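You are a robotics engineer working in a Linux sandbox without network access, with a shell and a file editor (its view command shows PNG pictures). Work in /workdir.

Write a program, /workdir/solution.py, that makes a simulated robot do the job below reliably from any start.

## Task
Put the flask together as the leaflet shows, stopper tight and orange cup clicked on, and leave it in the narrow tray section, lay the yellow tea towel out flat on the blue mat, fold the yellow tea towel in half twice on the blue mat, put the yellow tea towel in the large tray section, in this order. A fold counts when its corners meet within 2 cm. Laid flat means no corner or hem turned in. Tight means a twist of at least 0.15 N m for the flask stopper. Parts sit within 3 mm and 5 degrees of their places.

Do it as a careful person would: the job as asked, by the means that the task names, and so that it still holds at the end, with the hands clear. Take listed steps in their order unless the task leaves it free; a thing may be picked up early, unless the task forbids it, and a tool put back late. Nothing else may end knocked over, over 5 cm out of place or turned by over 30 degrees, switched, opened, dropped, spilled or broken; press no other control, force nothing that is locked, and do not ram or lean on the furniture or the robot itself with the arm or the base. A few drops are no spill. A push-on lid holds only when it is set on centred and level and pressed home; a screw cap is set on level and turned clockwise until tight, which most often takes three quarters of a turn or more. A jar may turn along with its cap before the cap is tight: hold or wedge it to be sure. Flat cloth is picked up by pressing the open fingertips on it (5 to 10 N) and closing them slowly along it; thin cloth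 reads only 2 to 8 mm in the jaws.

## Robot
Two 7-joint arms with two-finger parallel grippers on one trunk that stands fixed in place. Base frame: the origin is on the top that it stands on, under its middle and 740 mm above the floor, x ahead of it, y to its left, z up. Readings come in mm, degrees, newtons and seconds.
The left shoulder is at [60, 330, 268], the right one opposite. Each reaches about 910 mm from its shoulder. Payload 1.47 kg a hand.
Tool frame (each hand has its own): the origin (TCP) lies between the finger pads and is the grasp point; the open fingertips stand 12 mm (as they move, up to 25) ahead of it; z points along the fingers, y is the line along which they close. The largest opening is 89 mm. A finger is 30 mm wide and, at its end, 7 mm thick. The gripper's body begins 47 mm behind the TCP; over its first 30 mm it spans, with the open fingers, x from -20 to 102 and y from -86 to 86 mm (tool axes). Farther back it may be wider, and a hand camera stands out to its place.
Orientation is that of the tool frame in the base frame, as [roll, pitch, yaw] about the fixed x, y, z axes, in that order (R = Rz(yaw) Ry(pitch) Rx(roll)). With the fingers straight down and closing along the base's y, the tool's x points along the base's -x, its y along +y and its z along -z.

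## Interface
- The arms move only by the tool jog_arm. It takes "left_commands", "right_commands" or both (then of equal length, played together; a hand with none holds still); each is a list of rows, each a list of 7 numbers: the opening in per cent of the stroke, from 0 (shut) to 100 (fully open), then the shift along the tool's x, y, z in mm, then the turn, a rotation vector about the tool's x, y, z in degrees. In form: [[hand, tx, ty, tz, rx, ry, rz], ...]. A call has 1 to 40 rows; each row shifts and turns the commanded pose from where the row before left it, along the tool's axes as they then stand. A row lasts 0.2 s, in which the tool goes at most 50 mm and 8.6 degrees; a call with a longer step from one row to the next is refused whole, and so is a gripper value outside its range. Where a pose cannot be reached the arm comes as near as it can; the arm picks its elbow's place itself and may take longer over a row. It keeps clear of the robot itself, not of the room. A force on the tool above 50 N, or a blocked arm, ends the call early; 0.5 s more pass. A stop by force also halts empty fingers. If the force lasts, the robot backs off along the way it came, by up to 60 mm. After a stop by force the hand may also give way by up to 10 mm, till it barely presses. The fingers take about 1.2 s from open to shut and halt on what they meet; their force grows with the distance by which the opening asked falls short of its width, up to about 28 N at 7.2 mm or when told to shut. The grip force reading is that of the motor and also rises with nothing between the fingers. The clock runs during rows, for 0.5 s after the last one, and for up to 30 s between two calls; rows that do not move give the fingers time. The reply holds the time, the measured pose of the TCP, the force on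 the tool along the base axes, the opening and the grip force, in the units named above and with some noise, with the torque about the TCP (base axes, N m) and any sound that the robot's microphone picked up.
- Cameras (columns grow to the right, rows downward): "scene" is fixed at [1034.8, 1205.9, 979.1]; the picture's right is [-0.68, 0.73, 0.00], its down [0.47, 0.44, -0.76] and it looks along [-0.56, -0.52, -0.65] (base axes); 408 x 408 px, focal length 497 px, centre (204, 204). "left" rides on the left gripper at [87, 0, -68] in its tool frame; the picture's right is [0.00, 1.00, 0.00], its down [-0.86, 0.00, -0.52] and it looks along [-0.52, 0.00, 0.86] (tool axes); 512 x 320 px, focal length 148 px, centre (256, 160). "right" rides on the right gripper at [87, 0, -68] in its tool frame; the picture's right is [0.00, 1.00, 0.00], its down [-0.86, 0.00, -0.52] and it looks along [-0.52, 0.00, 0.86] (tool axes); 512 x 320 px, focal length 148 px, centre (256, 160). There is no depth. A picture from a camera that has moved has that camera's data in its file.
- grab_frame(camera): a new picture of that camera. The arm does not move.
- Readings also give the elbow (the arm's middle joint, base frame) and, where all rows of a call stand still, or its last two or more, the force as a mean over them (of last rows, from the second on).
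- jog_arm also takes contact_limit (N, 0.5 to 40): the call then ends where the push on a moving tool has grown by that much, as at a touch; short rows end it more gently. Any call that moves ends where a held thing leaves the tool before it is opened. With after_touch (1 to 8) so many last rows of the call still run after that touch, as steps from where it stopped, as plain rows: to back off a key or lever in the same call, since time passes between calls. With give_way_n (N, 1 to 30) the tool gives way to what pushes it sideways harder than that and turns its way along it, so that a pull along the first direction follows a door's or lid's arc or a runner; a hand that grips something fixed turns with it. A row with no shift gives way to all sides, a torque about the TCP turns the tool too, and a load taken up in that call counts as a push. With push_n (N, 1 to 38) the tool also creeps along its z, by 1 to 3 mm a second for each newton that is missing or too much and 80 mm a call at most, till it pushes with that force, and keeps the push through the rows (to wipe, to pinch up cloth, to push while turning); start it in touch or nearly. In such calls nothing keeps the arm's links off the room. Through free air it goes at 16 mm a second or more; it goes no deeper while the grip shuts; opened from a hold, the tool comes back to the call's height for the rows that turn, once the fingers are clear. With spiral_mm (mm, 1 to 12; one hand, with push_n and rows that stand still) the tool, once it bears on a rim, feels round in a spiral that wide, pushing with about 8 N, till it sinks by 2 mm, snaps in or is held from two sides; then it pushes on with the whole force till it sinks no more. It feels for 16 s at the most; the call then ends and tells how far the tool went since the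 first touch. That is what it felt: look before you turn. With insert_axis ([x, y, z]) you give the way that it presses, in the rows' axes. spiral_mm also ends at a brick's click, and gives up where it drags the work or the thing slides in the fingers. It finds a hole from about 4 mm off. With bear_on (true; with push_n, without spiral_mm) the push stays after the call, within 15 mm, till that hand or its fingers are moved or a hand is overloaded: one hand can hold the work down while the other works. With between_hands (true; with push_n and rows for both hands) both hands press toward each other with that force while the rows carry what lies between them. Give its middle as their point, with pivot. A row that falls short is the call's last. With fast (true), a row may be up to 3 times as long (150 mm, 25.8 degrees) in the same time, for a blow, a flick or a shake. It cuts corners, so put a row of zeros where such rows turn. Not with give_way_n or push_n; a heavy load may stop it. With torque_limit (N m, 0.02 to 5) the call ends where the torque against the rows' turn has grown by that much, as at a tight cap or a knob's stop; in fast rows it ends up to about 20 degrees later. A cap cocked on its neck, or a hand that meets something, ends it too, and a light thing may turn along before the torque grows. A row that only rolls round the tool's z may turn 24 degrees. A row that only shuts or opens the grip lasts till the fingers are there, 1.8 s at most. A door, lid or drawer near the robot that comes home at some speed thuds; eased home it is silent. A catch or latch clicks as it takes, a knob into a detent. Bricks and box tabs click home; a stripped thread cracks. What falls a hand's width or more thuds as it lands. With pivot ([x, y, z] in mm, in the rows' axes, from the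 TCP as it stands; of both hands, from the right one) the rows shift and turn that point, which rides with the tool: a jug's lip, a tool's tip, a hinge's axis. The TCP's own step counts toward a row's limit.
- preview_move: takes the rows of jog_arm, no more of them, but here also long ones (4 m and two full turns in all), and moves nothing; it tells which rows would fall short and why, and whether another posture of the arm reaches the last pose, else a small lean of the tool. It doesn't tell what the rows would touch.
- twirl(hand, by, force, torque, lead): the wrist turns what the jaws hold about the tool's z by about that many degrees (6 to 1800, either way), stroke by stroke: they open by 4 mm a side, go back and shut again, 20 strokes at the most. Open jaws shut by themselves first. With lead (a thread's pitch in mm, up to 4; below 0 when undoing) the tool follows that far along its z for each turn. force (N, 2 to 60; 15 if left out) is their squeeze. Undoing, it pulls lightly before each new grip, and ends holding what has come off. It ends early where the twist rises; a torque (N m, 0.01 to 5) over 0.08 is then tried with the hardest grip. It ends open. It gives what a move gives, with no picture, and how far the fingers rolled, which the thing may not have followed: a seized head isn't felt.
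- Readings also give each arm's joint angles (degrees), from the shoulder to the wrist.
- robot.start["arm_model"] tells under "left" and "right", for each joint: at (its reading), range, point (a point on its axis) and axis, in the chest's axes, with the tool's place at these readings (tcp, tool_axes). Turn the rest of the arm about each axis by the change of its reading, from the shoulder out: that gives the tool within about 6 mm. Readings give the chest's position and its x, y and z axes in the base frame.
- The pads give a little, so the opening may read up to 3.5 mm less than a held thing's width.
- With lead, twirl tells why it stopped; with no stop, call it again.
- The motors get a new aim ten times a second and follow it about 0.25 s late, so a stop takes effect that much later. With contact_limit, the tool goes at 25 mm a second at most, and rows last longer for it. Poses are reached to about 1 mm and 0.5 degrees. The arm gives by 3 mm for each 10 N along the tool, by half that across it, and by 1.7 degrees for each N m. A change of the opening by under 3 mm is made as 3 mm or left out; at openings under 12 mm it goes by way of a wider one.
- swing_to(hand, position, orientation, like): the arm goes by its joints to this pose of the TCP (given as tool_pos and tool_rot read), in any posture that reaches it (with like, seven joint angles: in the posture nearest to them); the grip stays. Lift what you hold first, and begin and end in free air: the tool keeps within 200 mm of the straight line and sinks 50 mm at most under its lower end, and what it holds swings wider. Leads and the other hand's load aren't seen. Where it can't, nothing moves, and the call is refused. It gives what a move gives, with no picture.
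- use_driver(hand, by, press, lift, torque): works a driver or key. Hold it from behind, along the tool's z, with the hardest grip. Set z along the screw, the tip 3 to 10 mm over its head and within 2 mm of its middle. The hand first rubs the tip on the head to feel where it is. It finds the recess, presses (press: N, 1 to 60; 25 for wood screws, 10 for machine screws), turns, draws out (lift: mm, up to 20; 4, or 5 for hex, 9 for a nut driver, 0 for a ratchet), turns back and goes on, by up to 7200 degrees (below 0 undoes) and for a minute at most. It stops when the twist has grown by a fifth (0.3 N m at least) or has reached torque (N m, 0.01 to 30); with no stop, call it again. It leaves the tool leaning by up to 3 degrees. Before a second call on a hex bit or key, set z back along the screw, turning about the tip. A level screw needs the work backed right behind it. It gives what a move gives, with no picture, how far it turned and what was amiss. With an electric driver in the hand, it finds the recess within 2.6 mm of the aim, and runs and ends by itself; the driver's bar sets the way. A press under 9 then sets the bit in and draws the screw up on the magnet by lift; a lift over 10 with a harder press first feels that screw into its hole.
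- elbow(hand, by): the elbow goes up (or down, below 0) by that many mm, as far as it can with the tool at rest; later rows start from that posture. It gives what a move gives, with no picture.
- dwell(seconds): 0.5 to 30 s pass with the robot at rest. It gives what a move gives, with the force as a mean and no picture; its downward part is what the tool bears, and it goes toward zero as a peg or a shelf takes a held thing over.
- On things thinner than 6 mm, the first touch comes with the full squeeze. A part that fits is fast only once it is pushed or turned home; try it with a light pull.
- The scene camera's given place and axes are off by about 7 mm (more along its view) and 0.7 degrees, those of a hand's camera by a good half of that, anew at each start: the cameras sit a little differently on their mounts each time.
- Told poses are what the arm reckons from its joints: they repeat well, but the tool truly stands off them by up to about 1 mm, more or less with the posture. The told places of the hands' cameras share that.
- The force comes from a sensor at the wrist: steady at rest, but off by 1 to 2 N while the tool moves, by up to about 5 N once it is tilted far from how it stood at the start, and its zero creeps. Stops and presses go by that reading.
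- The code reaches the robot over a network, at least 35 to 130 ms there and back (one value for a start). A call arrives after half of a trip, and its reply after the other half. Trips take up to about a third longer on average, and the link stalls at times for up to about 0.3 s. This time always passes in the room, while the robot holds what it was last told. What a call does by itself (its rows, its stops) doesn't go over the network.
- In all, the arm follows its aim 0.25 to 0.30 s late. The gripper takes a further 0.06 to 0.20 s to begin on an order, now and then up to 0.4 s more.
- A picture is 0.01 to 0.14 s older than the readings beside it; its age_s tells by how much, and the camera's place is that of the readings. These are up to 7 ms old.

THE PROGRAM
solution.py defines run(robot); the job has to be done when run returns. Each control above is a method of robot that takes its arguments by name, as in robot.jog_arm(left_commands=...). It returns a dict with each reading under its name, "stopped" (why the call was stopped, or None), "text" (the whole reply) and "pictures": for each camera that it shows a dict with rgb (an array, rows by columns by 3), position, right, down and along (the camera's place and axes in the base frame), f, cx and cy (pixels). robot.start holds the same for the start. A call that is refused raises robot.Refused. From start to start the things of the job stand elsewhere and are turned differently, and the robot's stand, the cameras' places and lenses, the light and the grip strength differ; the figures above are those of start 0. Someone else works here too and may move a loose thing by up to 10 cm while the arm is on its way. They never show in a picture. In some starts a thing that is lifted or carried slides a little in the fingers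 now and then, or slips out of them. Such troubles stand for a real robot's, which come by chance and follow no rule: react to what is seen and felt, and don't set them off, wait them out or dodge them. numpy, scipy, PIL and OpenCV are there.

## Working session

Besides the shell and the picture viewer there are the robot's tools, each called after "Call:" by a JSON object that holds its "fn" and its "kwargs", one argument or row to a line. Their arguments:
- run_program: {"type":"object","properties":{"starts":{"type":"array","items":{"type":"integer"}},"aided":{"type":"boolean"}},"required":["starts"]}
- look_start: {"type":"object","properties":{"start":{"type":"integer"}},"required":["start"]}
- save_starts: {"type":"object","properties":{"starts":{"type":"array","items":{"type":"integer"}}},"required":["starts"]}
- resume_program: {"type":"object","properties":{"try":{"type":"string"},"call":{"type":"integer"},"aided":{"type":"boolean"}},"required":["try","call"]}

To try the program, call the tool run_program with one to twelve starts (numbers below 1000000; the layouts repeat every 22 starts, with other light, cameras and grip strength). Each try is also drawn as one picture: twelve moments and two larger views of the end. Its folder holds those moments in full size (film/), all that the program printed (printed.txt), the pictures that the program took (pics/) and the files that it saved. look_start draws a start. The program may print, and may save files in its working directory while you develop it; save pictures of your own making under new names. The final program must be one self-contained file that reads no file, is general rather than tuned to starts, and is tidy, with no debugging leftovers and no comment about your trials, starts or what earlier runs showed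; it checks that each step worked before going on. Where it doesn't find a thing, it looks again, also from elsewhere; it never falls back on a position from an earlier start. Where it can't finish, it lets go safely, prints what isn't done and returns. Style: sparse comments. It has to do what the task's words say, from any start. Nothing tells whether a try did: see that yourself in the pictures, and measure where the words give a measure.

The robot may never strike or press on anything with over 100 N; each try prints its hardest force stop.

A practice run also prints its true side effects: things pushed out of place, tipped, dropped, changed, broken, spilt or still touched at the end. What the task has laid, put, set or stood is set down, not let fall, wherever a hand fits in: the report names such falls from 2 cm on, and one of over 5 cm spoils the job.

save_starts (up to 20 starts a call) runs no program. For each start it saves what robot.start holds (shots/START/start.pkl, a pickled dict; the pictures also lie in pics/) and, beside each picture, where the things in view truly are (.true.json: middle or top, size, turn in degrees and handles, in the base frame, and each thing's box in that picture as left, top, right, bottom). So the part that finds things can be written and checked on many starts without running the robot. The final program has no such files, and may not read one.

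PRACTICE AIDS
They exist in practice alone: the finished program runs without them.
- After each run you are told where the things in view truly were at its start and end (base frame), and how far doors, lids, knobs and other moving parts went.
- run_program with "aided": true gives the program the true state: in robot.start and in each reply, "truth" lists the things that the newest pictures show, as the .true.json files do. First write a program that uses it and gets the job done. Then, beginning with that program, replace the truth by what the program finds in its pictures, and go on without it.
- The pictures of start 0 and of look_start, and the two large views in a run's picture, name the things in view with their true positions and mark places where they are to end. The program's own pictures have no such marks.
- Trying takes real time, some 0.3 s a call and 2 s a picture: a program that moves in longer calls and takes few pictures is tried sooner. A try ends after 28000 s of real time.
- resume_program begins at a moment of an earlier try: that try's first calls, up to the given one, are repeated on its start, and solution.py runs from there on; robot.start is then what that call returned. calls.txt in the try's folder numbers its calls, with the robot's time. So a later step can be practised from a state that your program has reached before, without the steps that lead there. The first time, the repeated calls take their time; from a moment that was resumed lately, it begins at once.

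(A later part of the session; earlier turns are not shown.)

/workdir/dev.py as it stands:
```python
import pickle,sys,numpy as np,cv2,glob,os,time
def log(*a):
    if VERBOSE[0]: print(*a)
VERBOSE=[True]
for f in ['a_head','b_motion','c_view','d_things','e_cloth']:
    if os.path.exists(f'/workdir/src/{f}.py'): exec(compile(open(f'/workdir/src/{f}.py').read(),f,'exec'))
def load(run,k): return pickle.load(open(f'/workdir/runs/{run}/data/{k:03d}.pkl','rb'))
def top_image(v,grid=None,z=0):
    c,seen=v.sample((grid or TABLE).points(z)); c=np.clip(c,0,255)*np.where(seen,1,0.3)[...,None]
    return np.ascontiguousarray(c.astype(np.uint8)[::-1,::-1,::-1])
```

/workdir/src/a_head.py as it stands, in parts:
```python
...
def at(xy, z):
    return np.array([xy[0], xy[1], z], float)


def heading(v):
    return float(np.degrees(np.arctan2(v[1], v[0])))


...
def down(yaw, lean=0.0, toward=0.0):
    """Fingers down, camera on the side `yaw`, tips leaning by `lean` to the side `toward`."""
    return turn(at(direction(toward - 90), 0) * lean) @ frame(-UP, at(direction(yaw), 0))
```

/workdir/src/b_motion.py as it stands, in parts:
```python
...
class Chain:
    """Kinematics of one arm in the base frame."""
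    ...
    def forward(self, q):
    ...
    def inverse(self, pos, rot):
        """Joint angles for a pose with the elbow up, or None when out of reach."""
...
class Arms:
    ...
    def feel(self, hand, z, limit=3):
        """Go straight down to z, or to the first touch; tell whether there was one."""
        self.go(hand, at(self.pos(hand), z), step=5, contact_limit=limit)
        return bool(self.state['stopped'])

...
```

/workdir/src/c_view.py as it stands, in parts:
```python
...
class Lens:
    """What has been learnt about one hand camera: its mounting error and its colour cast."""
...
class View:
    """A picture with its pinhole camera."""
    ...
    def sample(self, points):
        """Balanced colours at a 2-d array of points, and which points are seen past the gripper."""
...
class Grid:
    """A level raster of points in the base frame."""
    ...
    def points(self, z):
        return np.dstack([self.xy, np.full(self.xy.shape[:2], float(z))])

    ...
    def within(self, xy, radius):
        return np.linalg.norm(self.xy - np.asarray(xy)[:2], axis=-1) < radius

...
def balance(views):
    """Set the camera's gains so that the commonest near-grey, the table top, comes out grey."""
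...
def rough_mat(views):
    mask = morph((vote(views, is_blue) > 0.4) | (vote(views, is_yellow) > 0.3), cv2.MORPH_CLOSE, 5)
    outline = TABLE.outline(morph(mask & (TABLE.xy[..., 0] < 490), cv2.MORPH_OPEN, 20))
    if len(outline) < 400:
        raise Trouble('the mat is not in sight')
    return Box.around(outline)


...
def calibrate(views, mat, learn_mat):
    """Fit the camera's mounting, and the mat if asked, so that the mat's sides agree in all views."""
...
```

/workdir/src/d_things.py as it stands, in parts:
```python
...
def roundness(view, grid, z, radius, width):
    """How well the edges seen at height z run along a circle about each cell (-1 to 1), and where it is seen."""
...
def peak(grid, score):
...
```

```bash
cd /workdir; grep '^  \[' runs/010_start7/trace.txt | sed 's/jog_arm//; s/ M-*[0-9.]* / /g; s/r\[[-0-9]*,[-0-9]*,/r[/g; s/contact_limit/cl/' | cut -c1-135 | sed -n 14,100p
```

```text
  [40.9|42]   L p[129.5,602.9,226.0] r[166] F[0.4,-0.3,0.0] w88.8 g0 q[-45,-43,-26,150,-18,71,107] 
  [46.1|48]   L p[126.6,603.8,225.7] r[40] F[-0.3,-0.1,0.0] w88.8 g0 q[-19,-56,-44,148,-36,82,0] ['the left forearm leant on something,
  [48.5|50]   L p[126.3,605.5,206.5] r[24] F[-0.4,-0.2,0.0] w82.0 g0 q[-17,-58,-48,150,-40,80,-14] ['the left forearm leant on somethin
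  [53.5|54]  {'cl': 4} L p[126.8,606.3,101.1] r[24] F[0.0,-0.2,0.2] w82.0 g0 q[-15,-50,-64,160,-53,61,-12] ['the left forearm leant on 
  [54.5|55]   L p[128.3,601.9,101.3] r[24] F[0.0,-0.1,0.0] w82.0 g0 q[-16,-50,-64,160,-53,61,-11] 
  [56.5|58]   L p[128.3,602.1,101.3] r[24] F[0.0,0.1,0.2] w57.6 g27 q[-16,-50,-64,160,-53,61,-11] 
  [60.2|63] swing_to  R p[470.4,-45.6,210.4] r[124] F[-1.9,-0.3,-0.6] w88.8 g0 q[5,23,-1,124,86,93,-147] 
  [61.5|65]   L p[127.0,602.1,175.6] r[24] F[0.7,0.0,-2.0] w57.6 g27 q[-18,-57,-51,154,-43,75,-14] ['the left forearm leant on somethin
  [66.5|73]   L p[432.0,148.7,177.3] r[-80] F[0.3,0.0,-2.1] w57.6 g26 q[70,-10,-43,134,-9,54,-48] ['the left forearm leant on something
  [68.2|77] swing_to  L p[432.0,148.9,176.9] r[-80] F[0.0,-0.2,-1.8] w57.6 g27 q[26,-7,0,134,0,53,-54] 
  [69.3|79]   L p[434.4,152.2,142.5] r[-80] F[0.2,-0.1,-2.1] w57.6 g27 q[25,-4,0,136,0,47,-54] 
  [70.4|80]   L p[435.2,150.9,141.9] r[-80] F[0.2,-0.1,-2.2] w57.6 g27 q[26,-3,0,136,0,47,-54] 
  [71.4|82]   L p[435.3,151.8,142.4] r[-80] F[0.1,-0.1,-2.2] w57.6 g26 q[25,-3,0,136,0,48,-55] 
  [74.2|86]  {'cl': 4} L p[435.2,152.1,102.7] r[-80] F[0.2,-0.1,-2.1] w57.6 g26 q[25,1,0,138,0,40,-55] ["stopped in row 10 (left hand):
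  [75.5|88]   L p[435.3,152.0,102.8] r[-80] F[0.0,-0.1,0.1] w78.4 g0 q[25,1,0,138,0,40,-55] 
  [76.9|89]   L p[434.7,152.4,182.2] r[-80] F[0.0,0.0,0.2] w78.4 g0 q[25,-7,0,133,0,54,-55] 
  [77.8|90]   L p[435.2,152.0,224.8] r[-80] F[0.3,0.0,-0.1] w78.4 g0 q[25,-10,0,128,0,62,-55] 
  [79.4|92]   L p[434.8,151.0,225.6] r[-116] F[0.1,-0.2,-0.1] w78.4 g0 q[28,-10,-2,128,0,62,-90] 
  [80.5|93]   L p[435.2,151.5,225.8] r[-115] F[0.2,-0.3,0.1] w78.4 g0 q[27,-10,-2,128,0,62,-90] 
  [85.9|100]   L p[435.9,151.4,225.9] r[64] F[0.3,0.1,0.0] w78.4 g0 q[12,-10,12,128,3,62,88] 
  [87.0|101]   L p[434.3,151.7,226.9] r[65] F[0.2,0.0,0.0] w78.4 g0 q[12,-10,12,128,3,62,88] 
  [88.0|102]   L p[434.5,151.4,225.5] r[64] F[0.3,0.0,0.0] w78.4 g0 q[12,-10,12,128,3,62,88] 
  [90.3|105]   R p[447.2,77.2,64.3] r[-37] F[-1.2,-0.5,-0.7] w88.8 g0 q[15,47,7,114,98,82,-161] 
  [93.9|108]  {'cl': 5} R p[434.2,144.4,64.5] r[109] F[-1.7,-0.8,-0.5] w88.8 g0 q[20,49,12,110,103,76,-161] 
  [94.9|109]  {'cl': 5} R p[435.1,145.7,65.8] r[112] F[-1.7,-0.3,-0.5] w88.8 g0 q[20,49,12,110,103,76,-161] 
  [96.0|110]  {'cl': 5} R p[435.1,145.5,64.6] r[111] F[-1.7,-0.4,-0.5] w88.8 g0 q[20,49,12,110,103,76,-161] 
  [98.1|112]   R p[435.1,144.8,64.6] r[104] F[-2.0,-0.4,-0.3] w57.2 g26 q[20,49,12,110,104,75,-161] 
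  [99.0|113]   L p[434.7,151.4,226.8] r[64] F[0.5,-0.2,0.1] w78.4 g0 q[12,-10,12,128,3,62,88] 
  [100.0|115]   L p[433.5,150.8,227.4] r[64] F[0.3,-0.4,0.0] w78.4 g0 q[12,-10,12,128,3,62,88] 
  [105.5|122]   L p[433.6,151.0,227.3] r[-116] F[0.3,-0.1,0.0] w78.4 g0 q[26,-10,-1,128,0,62,-90] 
  [108.7|126]   L p[501.7,584.7,225.9] r[-60] F[0.0,-0.6,-0.2] w78.4 g0 q[-4,9,-27,108,4,64,-93] 
  [110.2|128]   L p[500.9,585.9,131.3] r[-60] F[0.2,-0.3,0.0] w78.4 g0 q[-2,16,-29,116,10,50,-97] 
  [111.4|129]   L p[501.7,585.4,131.7] r[-60] F[0.3,-0.1,-0.1] w78.4 g0 q[-2,16,-29,116,10,50,-97] 
  [116.8|137]   L p[502.2,585.4,132.0] r[120] F[0.4,-0.3,-0.2] w78.4 g0 q[23,25,-58,115,27,54,71] 
  [120.8|142]   L p[500.7,586.0,83.3] r[0] F[0.3,-0.2,0.0] w46.4 g0 q[2,22,-34,118,17,45,-42] 
  [121.9|143]   L p[500.7,585.8,81.1] r[0] F[0.4,-0.2,0.0] w46.4 g0 q[2,23,-33,118,18,44,-42] 
  [122.9|145]   L p[500.7,586.0,82.3] r[0] F[0.3,-0.1,-0.1] w46.4 g0 q[2,22,-33,118,17,44,-43] 
  [125.0|147]  {'cl': 4} L p[500.0,586.5,48.8] r[0] F[0.2,-0.3,0.1] w46.4 g0 q[0,26,-31,118,20,40,-45] 
  [126.0|148]   L p[500.9,585.6,48.8] r[0] F[0.2,-0.2,0.1] w46.4 g0 q[0,26,-31,118,20,40,-45] 
  [127.5|150]   L p[500.8,585.7,48.7] r[0] F[0.2,-0.3,0.3] w21.6 g27 q[0,26,-31,118,20,40,-45] 
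  [129.1|153]   L p[500.4,585.1,198.8] r[0] F[0.5,-0.8,0.0] w21.6 g27 q[4,11,-36,111,7,61,-36] 
  [132.8|158]   L p[436.6,150.2,196.0] r[-80] F[0.1,-0.3,0.3] w21.6 g27 q[31,-8,-6,131,-1,57,-54] 
  [133.8|160]   L p[436.8,151.2,197.2] r[-80] F[0.2,-0.3,-0.2] w21.6 g27 q[31,-8,-6,131,-1,57,-54] 
  [134.8|161]   L p[435.4,149.7,198.0] r[-80] F[0.3,-0.2,-0.3] w21.6 g27 q[31,-8,-5,131,-2,57,-53] 
  [135.9|163]   L p[436.2,150.5,198.1] r[-80] F[0.3,-0.2,-0.2] w21.6 g27 q[31,-8,-6,131,-1,57,-54] 
  [137.5|165]  {'cl': 3} L p[436.1,150.3,183.0] r[-80] F[0.1,0.0,-0.2] w21.6 g27 q[31,-7,-6,132,-1,55,-54] ["stopped in row 5 (left han
  [155.9|210]  {'push_n': 9,'spiral_mm': 5} L p[431.8,149.2,162.5] r[-80] F[4.6,-1.9,7.5] w21.6 g28 q[31,-6,-5,136,0,50,-53] ['the left
  [157.0|213]  {'cl': 3} L p[432.1,150.0,162.5] r[-80] F[1.4,-0.4,-0.1] w21.6 g27 q[30,-6,-5,135,0,50,-54] ["stopped in row 1 (left han
  [158.3|216]   L p[431.5,149.1,162.4] r[-80] F[0.4,-0.2,-0.1] w41.6 g0 q[31,-6,-5,135,0,51,-53] 
  [159.3|218]   L p[429.8,150.4,198.0] r[-80] F[0.3,-0.3,-0.1] w41.6 g0 q[30,-9,-4,132,-1,57,-53] 
  [160.9|221]   L p[435.5,150.5,200.7] r[-80] F[0.4,-0.1,0.0] w0.0 g21 q[30,-8,-5,131,-1,58,-54] 
  [161.9|224]   L p[434.4,151.2,201.8] r[-80] F[0.5,-0.1,0.1] w0.0 g21 q[30,-9,-5,131,-1,58,-54] 
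  [163.0|226]   L p[437.1,150.6,201.8] r[-80] F[0.2,0.1,-0.1] w0.0 g22 q[30,-8,-5,130,-1,58,-54] 
  [163.8|228]   L p[437.0,150.6,201.7] r[-80] F[0.4,0.0,0.0] w0.0 g22 q[30,-8,-5,130,-1,58,-54] 
  [166.1|233]  {'cl': 2} L p[435.7,150.9,171.6] r[-80] F[0.5,-0.1,0.6] w0.0 g21 q[30,-6,-4,133,-1,53,-54] ["stopped in row 8 (left hand
  [167.0|235]   L p[435.0,151.1,206.8] r[-80] F[-0.3,-0.1,0.0] w0.0 g22 q[30,-9,-4,130,-1,59,-54] 
  [167.8|237]   L p[435.1,150.8,224.9] r[-80] F[0.3,-0.2,0.0] w0.0 g21 q[30,-10,-4,128,-1,62,-54] 
  [170.7|242]   L p[397.8,590.2,226.3] r[-52] F[0.2,-0.4,-0.6] w0.0 g21 q[0,-10,-36,126,-6,62,-85] 
  [172.3|246] swing_to  L p[397.9,590.2,226.3] r[-52] F[0.6,-0.4,-0.1] w0.0 g21 q[-35,-8,-2,126,0,62,-90] 
  [173.7|250]   L p[399.5,589.3,120.6] r[-53] F[0.4,-0.3,0.1] w0.0 g21 q[-34,1,-3,135,0,44,-90] 
  [174.8|252]   L p[399.2,590.8,121.3] r[-52] F[0.3,-0.2,0.1] w0.0 g21 q[-35,1,-3,135,1,44,-90] 
  [175.8|254]   L p[399.5,589.5,121.2] r[-53] F[0.4,-0.1,-0.1] w0.0 g21 q[-34,1,-3,135,0,44,-90] 
  [181.3|266]   L p[399.6,589.3,120.9] r[128] F[0.3,-0.1,0.0] w0.0 g21 q[-31,1,-7,135,0,44,90] 
  [182.3|267]   L p[398.9,589.9,121.6] r[128] F[0.2,-0.1,-0.1] w0.0 g21 q[-31,1,-7,135,0,44,90] 
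  [183.3|269]   L p[399.5,590.6,120.4] r[128] F[0.3,0.0,0.0] w0.0 g21 q[-31,1,-7,135,0,44,90] 
  [187.6|278]   L p[398.9,590.0,71.0] r[0] F[0.3,-0.1,0.0] w63.2 g0 q[-35,7,-3,138,1,35,-39] 
  [188.6|281]   L p[398.2,590.7,70.9] r[0] F[0.3,-0.3,0.2] w63.2 g0 q[-35,7,-3,138,1,35,-38] 
  [190.9|285]  {'cl': 4} L p[397.6,590.4,33.4] r[0] F[0.4,-0.1,0.0] w63.2 g0 q[-40,13,2,138,-1,29,-37] 
  [191.9|287]   L p[398.4,589.8,33.4] r[0] F[0.2,-0.1,0.1] w63.2 g0 q[-40,13,2,138,-1,29,-37] 
  [193.6|291]   L p[398.3,589.8,33.4] r[0] F[0.3,-0.4,0.4] w38.0 g27 q[-40,13,2,138,-1,29,-37] 
  [195.2|296]   L p[399.1,590.4,192.3] r[0] F[0.6,-0.3,-0.4] w38.0 g27 q[-39,-6,1,130,0,56,-38] 
  [198.7|307]   L p[437.7,149.8,191.9] r[-80] F[0.3,-0.5,-0.3] w38.0 g27 q[-4,-8,29,131,5,57,-58] 
  [199.8|310]   L p[436.6,151.5,192.8] r[-80] F[0.5,-0.3,0.0] w38.0 g26 q[-4,-9,28,132,5,56,-59] 
  [200.8|312]   L p[435.8,150.7,191.5] r[-80] F[0.6,-0.3,0.0] w38.0 g27 q[-4,-9,28,132,5,56,-59] 
  [201.8|315]   L p[435.7,150.4,192.6] r[-80] F[0.5,-0.1,-0.1] w38.0 g27 q[-4,-9,29,131,4,57,-58] 
  [203.8|320]  {'cl': 3} L p[436.0,150.3,170.7] r[-80] F[0.6,-0.2,0.7] w38.0 g27 q[-4,-7,29,133,4,53,-57] ["stopped in row 7 (left hand
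  [210.6|338]  {'push_n': 9,'spiral_mm': 5} L p[433.2,151.3,159.0] r[-80] F[0.8,-0.8,0.8] w38.0 g27 q[-3,-6,28,135,4,51,-57] ['the left
  [211.6|341]  {'cl': 3} L p[433.3,151.3,159.0] r[-80] F[0.2,-0.1,0.6] w38.0 g26 q[-3,-6,28,135,4,51,-57] ["stopped in row 1 (left hand
  [213.3|345]  {'push_n': 8} L p[433.7,151.1,159.1] r[-80] F[-2.6,0.9,6.9] w38.0 g27 q[-3,-6,28,135,4,51,-57] 
  [275.4|476] twirl {'by': 1000,'force': 28,'torque': 0.3,'lead': 3} L p[433.5,150.9,153.4] r[-49] F[0.4,-0.1,-0.2] w57.2 g0 q[9,-5,16,
  [276.9|479]   L p[433.6,150.9,153.4] r[-49] F[0.9,-0.1,-0.1] w38.0 g27 q[9,-5,16,136,2,49,-25] 
  [278.0|482]  {'torque_limit': 0.3} L p[433.6,151.0,153.4] r[-51] F[0.0,0.0,0.9] w38.0 g27 q[9,-5,16,136,2,49,-27] ['stopped in row 3 
  [279.5|485]   L p[433.7,151.0,153.4] r[-51] F[0.3,-0.2,0.1] w59.2 g0 q[9,-5,16,136,2,49,-27] 
  [280.5|487]   L p[433.6,151.7,196.4] r[-51] F[0.5,-0.2,-0.1] w59.2 g0 q[10,-9,15,132,3,56,-28] 
  [282.2|490]   L p[436.0,149.9,201.5] r[-80] F[0.3,-0.2,-0.1] w0.0 g19 q[12,-8,13,130,2,58,-56] 
  [283.2|492]   L p[435.9,151.3,202.4] r[-80] F[0.1,0.0,0.0] w0.0 g19 q[12,-9,13,130,2,58,-56] 
  [284.2|494]   L p[435.9,150.0,201.3] r[-80] F[0.4,-0.1,-0.1] w0.0 g19 q[12,-9,13,131,3,57,-57] 
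```

```bash
cd /workdir && cat > t_k3.py <<'E'
from dev import *
s=pickle.load(open('shots/1/start.pkl','rb'))
C=Chain(s['arm_model']['left'],np.array(s['chest position']))
np.set_printoptions(suppress=True,linewidth=200)
for q in ([-20,-56,-45,147,-36,82,0],[-20,-55,-51,142,-41,82,-24],[-17,-58,-48,150,-40,80,-14],[-19,-45,-58,149,-41,65,-118],[-32,-40,11,130,7,89,-23]):
    print(q,C.forward(np.array(q,float))[2][3].round())
for p in ((330,380,360),(170,512,320),(170,512,40),(240,330,40),(280,330,200),(250,330,330),(84,646,226)):
    q=C.inverse(np.array(p,float),down(heading(np.array(p[:2])-C.base)))
    print(p,None if q is None else (q.round(),C.forward(q)[2][3].round()))
for z in (30,100,200,300,350,400,450,500):
    ok=[r for r in range(150,760,5) if C.inverse(at(C.base+(r,0),z),down(0)) is not None]
    ok2=[r for r in ok if C.forward(C.inverse(at(C.base+(r,0),z),down(0)))[2][3][0]>-90]
    print(z,min(ok),max(ok),min(ok2))
E
python3 t_k3.py; grep -h -o "stopped in row[^']*'" runs/010_start7/trace.txt | cut -c1-230 | sort | uniq -c | sort -rn | head -8;  grep spiral runs/010_start7/trace.txt | sed 's/.*q\[//' | cut -c 30-500
```

```text
[-20, -56, -45, 147, -36, 82, 0] [-161.  289.  463.]
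[-20, -55, -51, 142, -41, 82, -24] [-162.  293.  463.]
[-17, -58, -48, 150, -40, 80, -14] [-171.  300.  453.]
[-19, -45, -58, 149, -41, 65, -118] [-132.  311.  495.]
[-32, -40, 11, 130, 7, 89, -23] [-61. 242. 526.]
(330, 380, 360) (array([-11., -39.,   0., 129.,   0.,  90.,  -0.]), array([-82., 304., 529.]))
(170, 512, 320) (array([-59., -54.,   0., 143.,   0.,  91.,  -0.]), array([-46., 155., 484.]))
(170, 512, 40) None
(240, 330, 40) None
(280, 330, 200) (array([ -0., -54.,   0., 163.,   0.,  71.,  -0.]), array([-145.,  330.,  484.]))
(250, 330, 330) (array([ -0., -58.,   0., 143.,   0.,  95.,  -0.]), array([-160.,  330.,  469.]))
(84, 646, 226) (array([-86., -30.,   0., 145.,   0.,  65.,  -0.]), array([ 52., 228., 548.]))
30 230 725 230
100 205 720 230
200 150 700 270
300 150 660 280
350 150 635 270
400 150 600 260
450 150 560 235
500 150 515 200
      3 stopped in row 7 (left hand): the force on the tool changed by as much as was asked; the commanded pose now lies on the row'
      3 stopped in row 1 (left hand): the force on the tool changed by as much as was asked; the commanded pose now lies on the row'
      2 stopped in row 5 (left hand): the force on the tool changed by as much as was asked; the commanded pose now lies on the row'
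      2 stopped in row 5 (left hand): it sank and bears again, or is held from two sides; the commanded pose is now the measured one'
      2 stopped in row 10 (left hand): the force on the tool changed by as much as was asked; the commanded pose now lies on the row'
      1 stopped in row 8 (left hand): the force on the tool changed by as much as was asked; the commanded pose now lies on the row'
      1 stopped in row 6 (left hand): the force on the tool changed by as much as was asked; the commanded pose now lies on the row'
      1 stopped in row 4 (left hand): the arm was blocked (forearm on something outside); the commanded pose is now the measured one'
left tool went since the first touch: [-4.5, -0.9, 0.3]']
left tool went since the first touch: [-3.0, 1.5, -11.5]', 'stopped in row 5 (left hand): it sank and bears again, or is held from two sides; the commanded pose is now the measured one']
left tool went since the first touch: [-2.8, -0.5, -31.3]', 'stopped in row 5 (left hand): it sank and bears again, or is held from two sides; the commanded pose is now the measured one']
```

```bash
cd /workdir && cat > t_ring.py <<'E'
from dev import *
import re
VERBOSE[0]=False
ims=[]; data=[]
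for s in (1,4,7):
    run=f'010_start{s}'
    L=Lens(); vs=[View(load(run,k)['picture'],L) for k in (1,2,6,7,8)]
    balance(vs); calibrate(vs,rough_mat(vs[:4]),True)
    row=[]
    for k in range(9,17):
        d=load(run,k); n='flask body' if k<15 else 'tea strainer'; t=d['truth'][n]; v=View(d['picture'],L)
        xy=np.array(t['centre'][:2]); z=t['foot_top_z'][1]
        g=Grid(xy-32,xy+32,0.4); row.append(top_image(v,g,z)); data.append((s,k,v,xy,z))
    ims.append(np.hstack(row))
cv2.imwrite('viz/m.png',np.vstack(ims))
def ridge(view,grid,z,r,w):
    colours,seen=view.sample(grid.points(z)); l=np.log(colours.mean(2))
    st=np.arange(-int((r+4*w)/grid.cell),int((r+4*w)/grid.cell)+1)*grid.cell
    d=(np.hypot(*np.meshgrid(st,st))-r)/w; k=(1-d*d)*np.exp(-d*d/2); k-=k.mean()*0; k[k<0]*=-k[k>0].sum()/k[k<0].sum(); k/=k[k>0].sum()
    return cv2.filter2D(l,-1,k)
for name,f in [('old',lambda v,g,z,b:roundness(v,g,z,14.5 if b else 10,1.0)[0]),('two',lambda v,g,z,b:sum(roundness(v,g,z,r,0.7)[0] for r in ((12.5,15.5) if b else (9,11.3)))),('ridge',lambda v,g,z,b:ridge(v,g,z,14 if b else 10.2,1.3))]:
    E=[]
    for s,k,v,xy,z in data:
        g=Grid(xy-40,xy+40,0.5); p,sc=peak(g,np.where(g.within(xy,8),f(v,g,z,k<15),-1)); E.append(np.r_[p-xy,sc])
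    E=np.array(E); M=(E[::2]+E[1::2])/2
    print(name,' '.join('%.1f,%.1f(%.1f)'%tuple(m) for m in M), np.sqrt((M[:,:2]**2).mean()).round(2))
E
python3 t_ring.py
```

```text
old 1.4,-0.3(0.7) 1.1,0.5(0.7) 1.2,0.3(0.7) 0.4,-0.5(0.8) 0.1,-0.6(0.7) -0.7,-0.7(0.6) -1.6,0.7(0.6) 0.3,-1.0(0.8) -0.2,0.1(0.7) -0.3,0.1(0.7) 1.8,-0.4(0.7) 1.5,-0.0(0.7) 0.84
two 0.4,0.0(1.4) -1.0,0.7(1.3) -0.4,0.3(1.2) 0.6,0.1(1.5) -0.0,-0.9(1.4) -1.2,-0.1(1.4) -1.1,0.1(1.3) 0.2,-1.0(1.6) -0.0,0.1(1.3) 0.2,-0.8(1.4) 0.1,-0.8(1.4) 1.0,-0.1(1.3) 0.62
ridge 0.7,0.0(0.6) -1.1,0.6(0.4) -0.6,0.1(0.4) 0.3,-0.1(0.6) 0.0,-1.0(0.6) -1.2,0.1(0.6) -0.9,0.2(0.6) 0.2,-1.1(0.7) -0.3,0.2(0.5) 0.1,-0.7(0.8) 0.1,-0.8(0.7) 0.8,-0.2(0.7) 0.61
```

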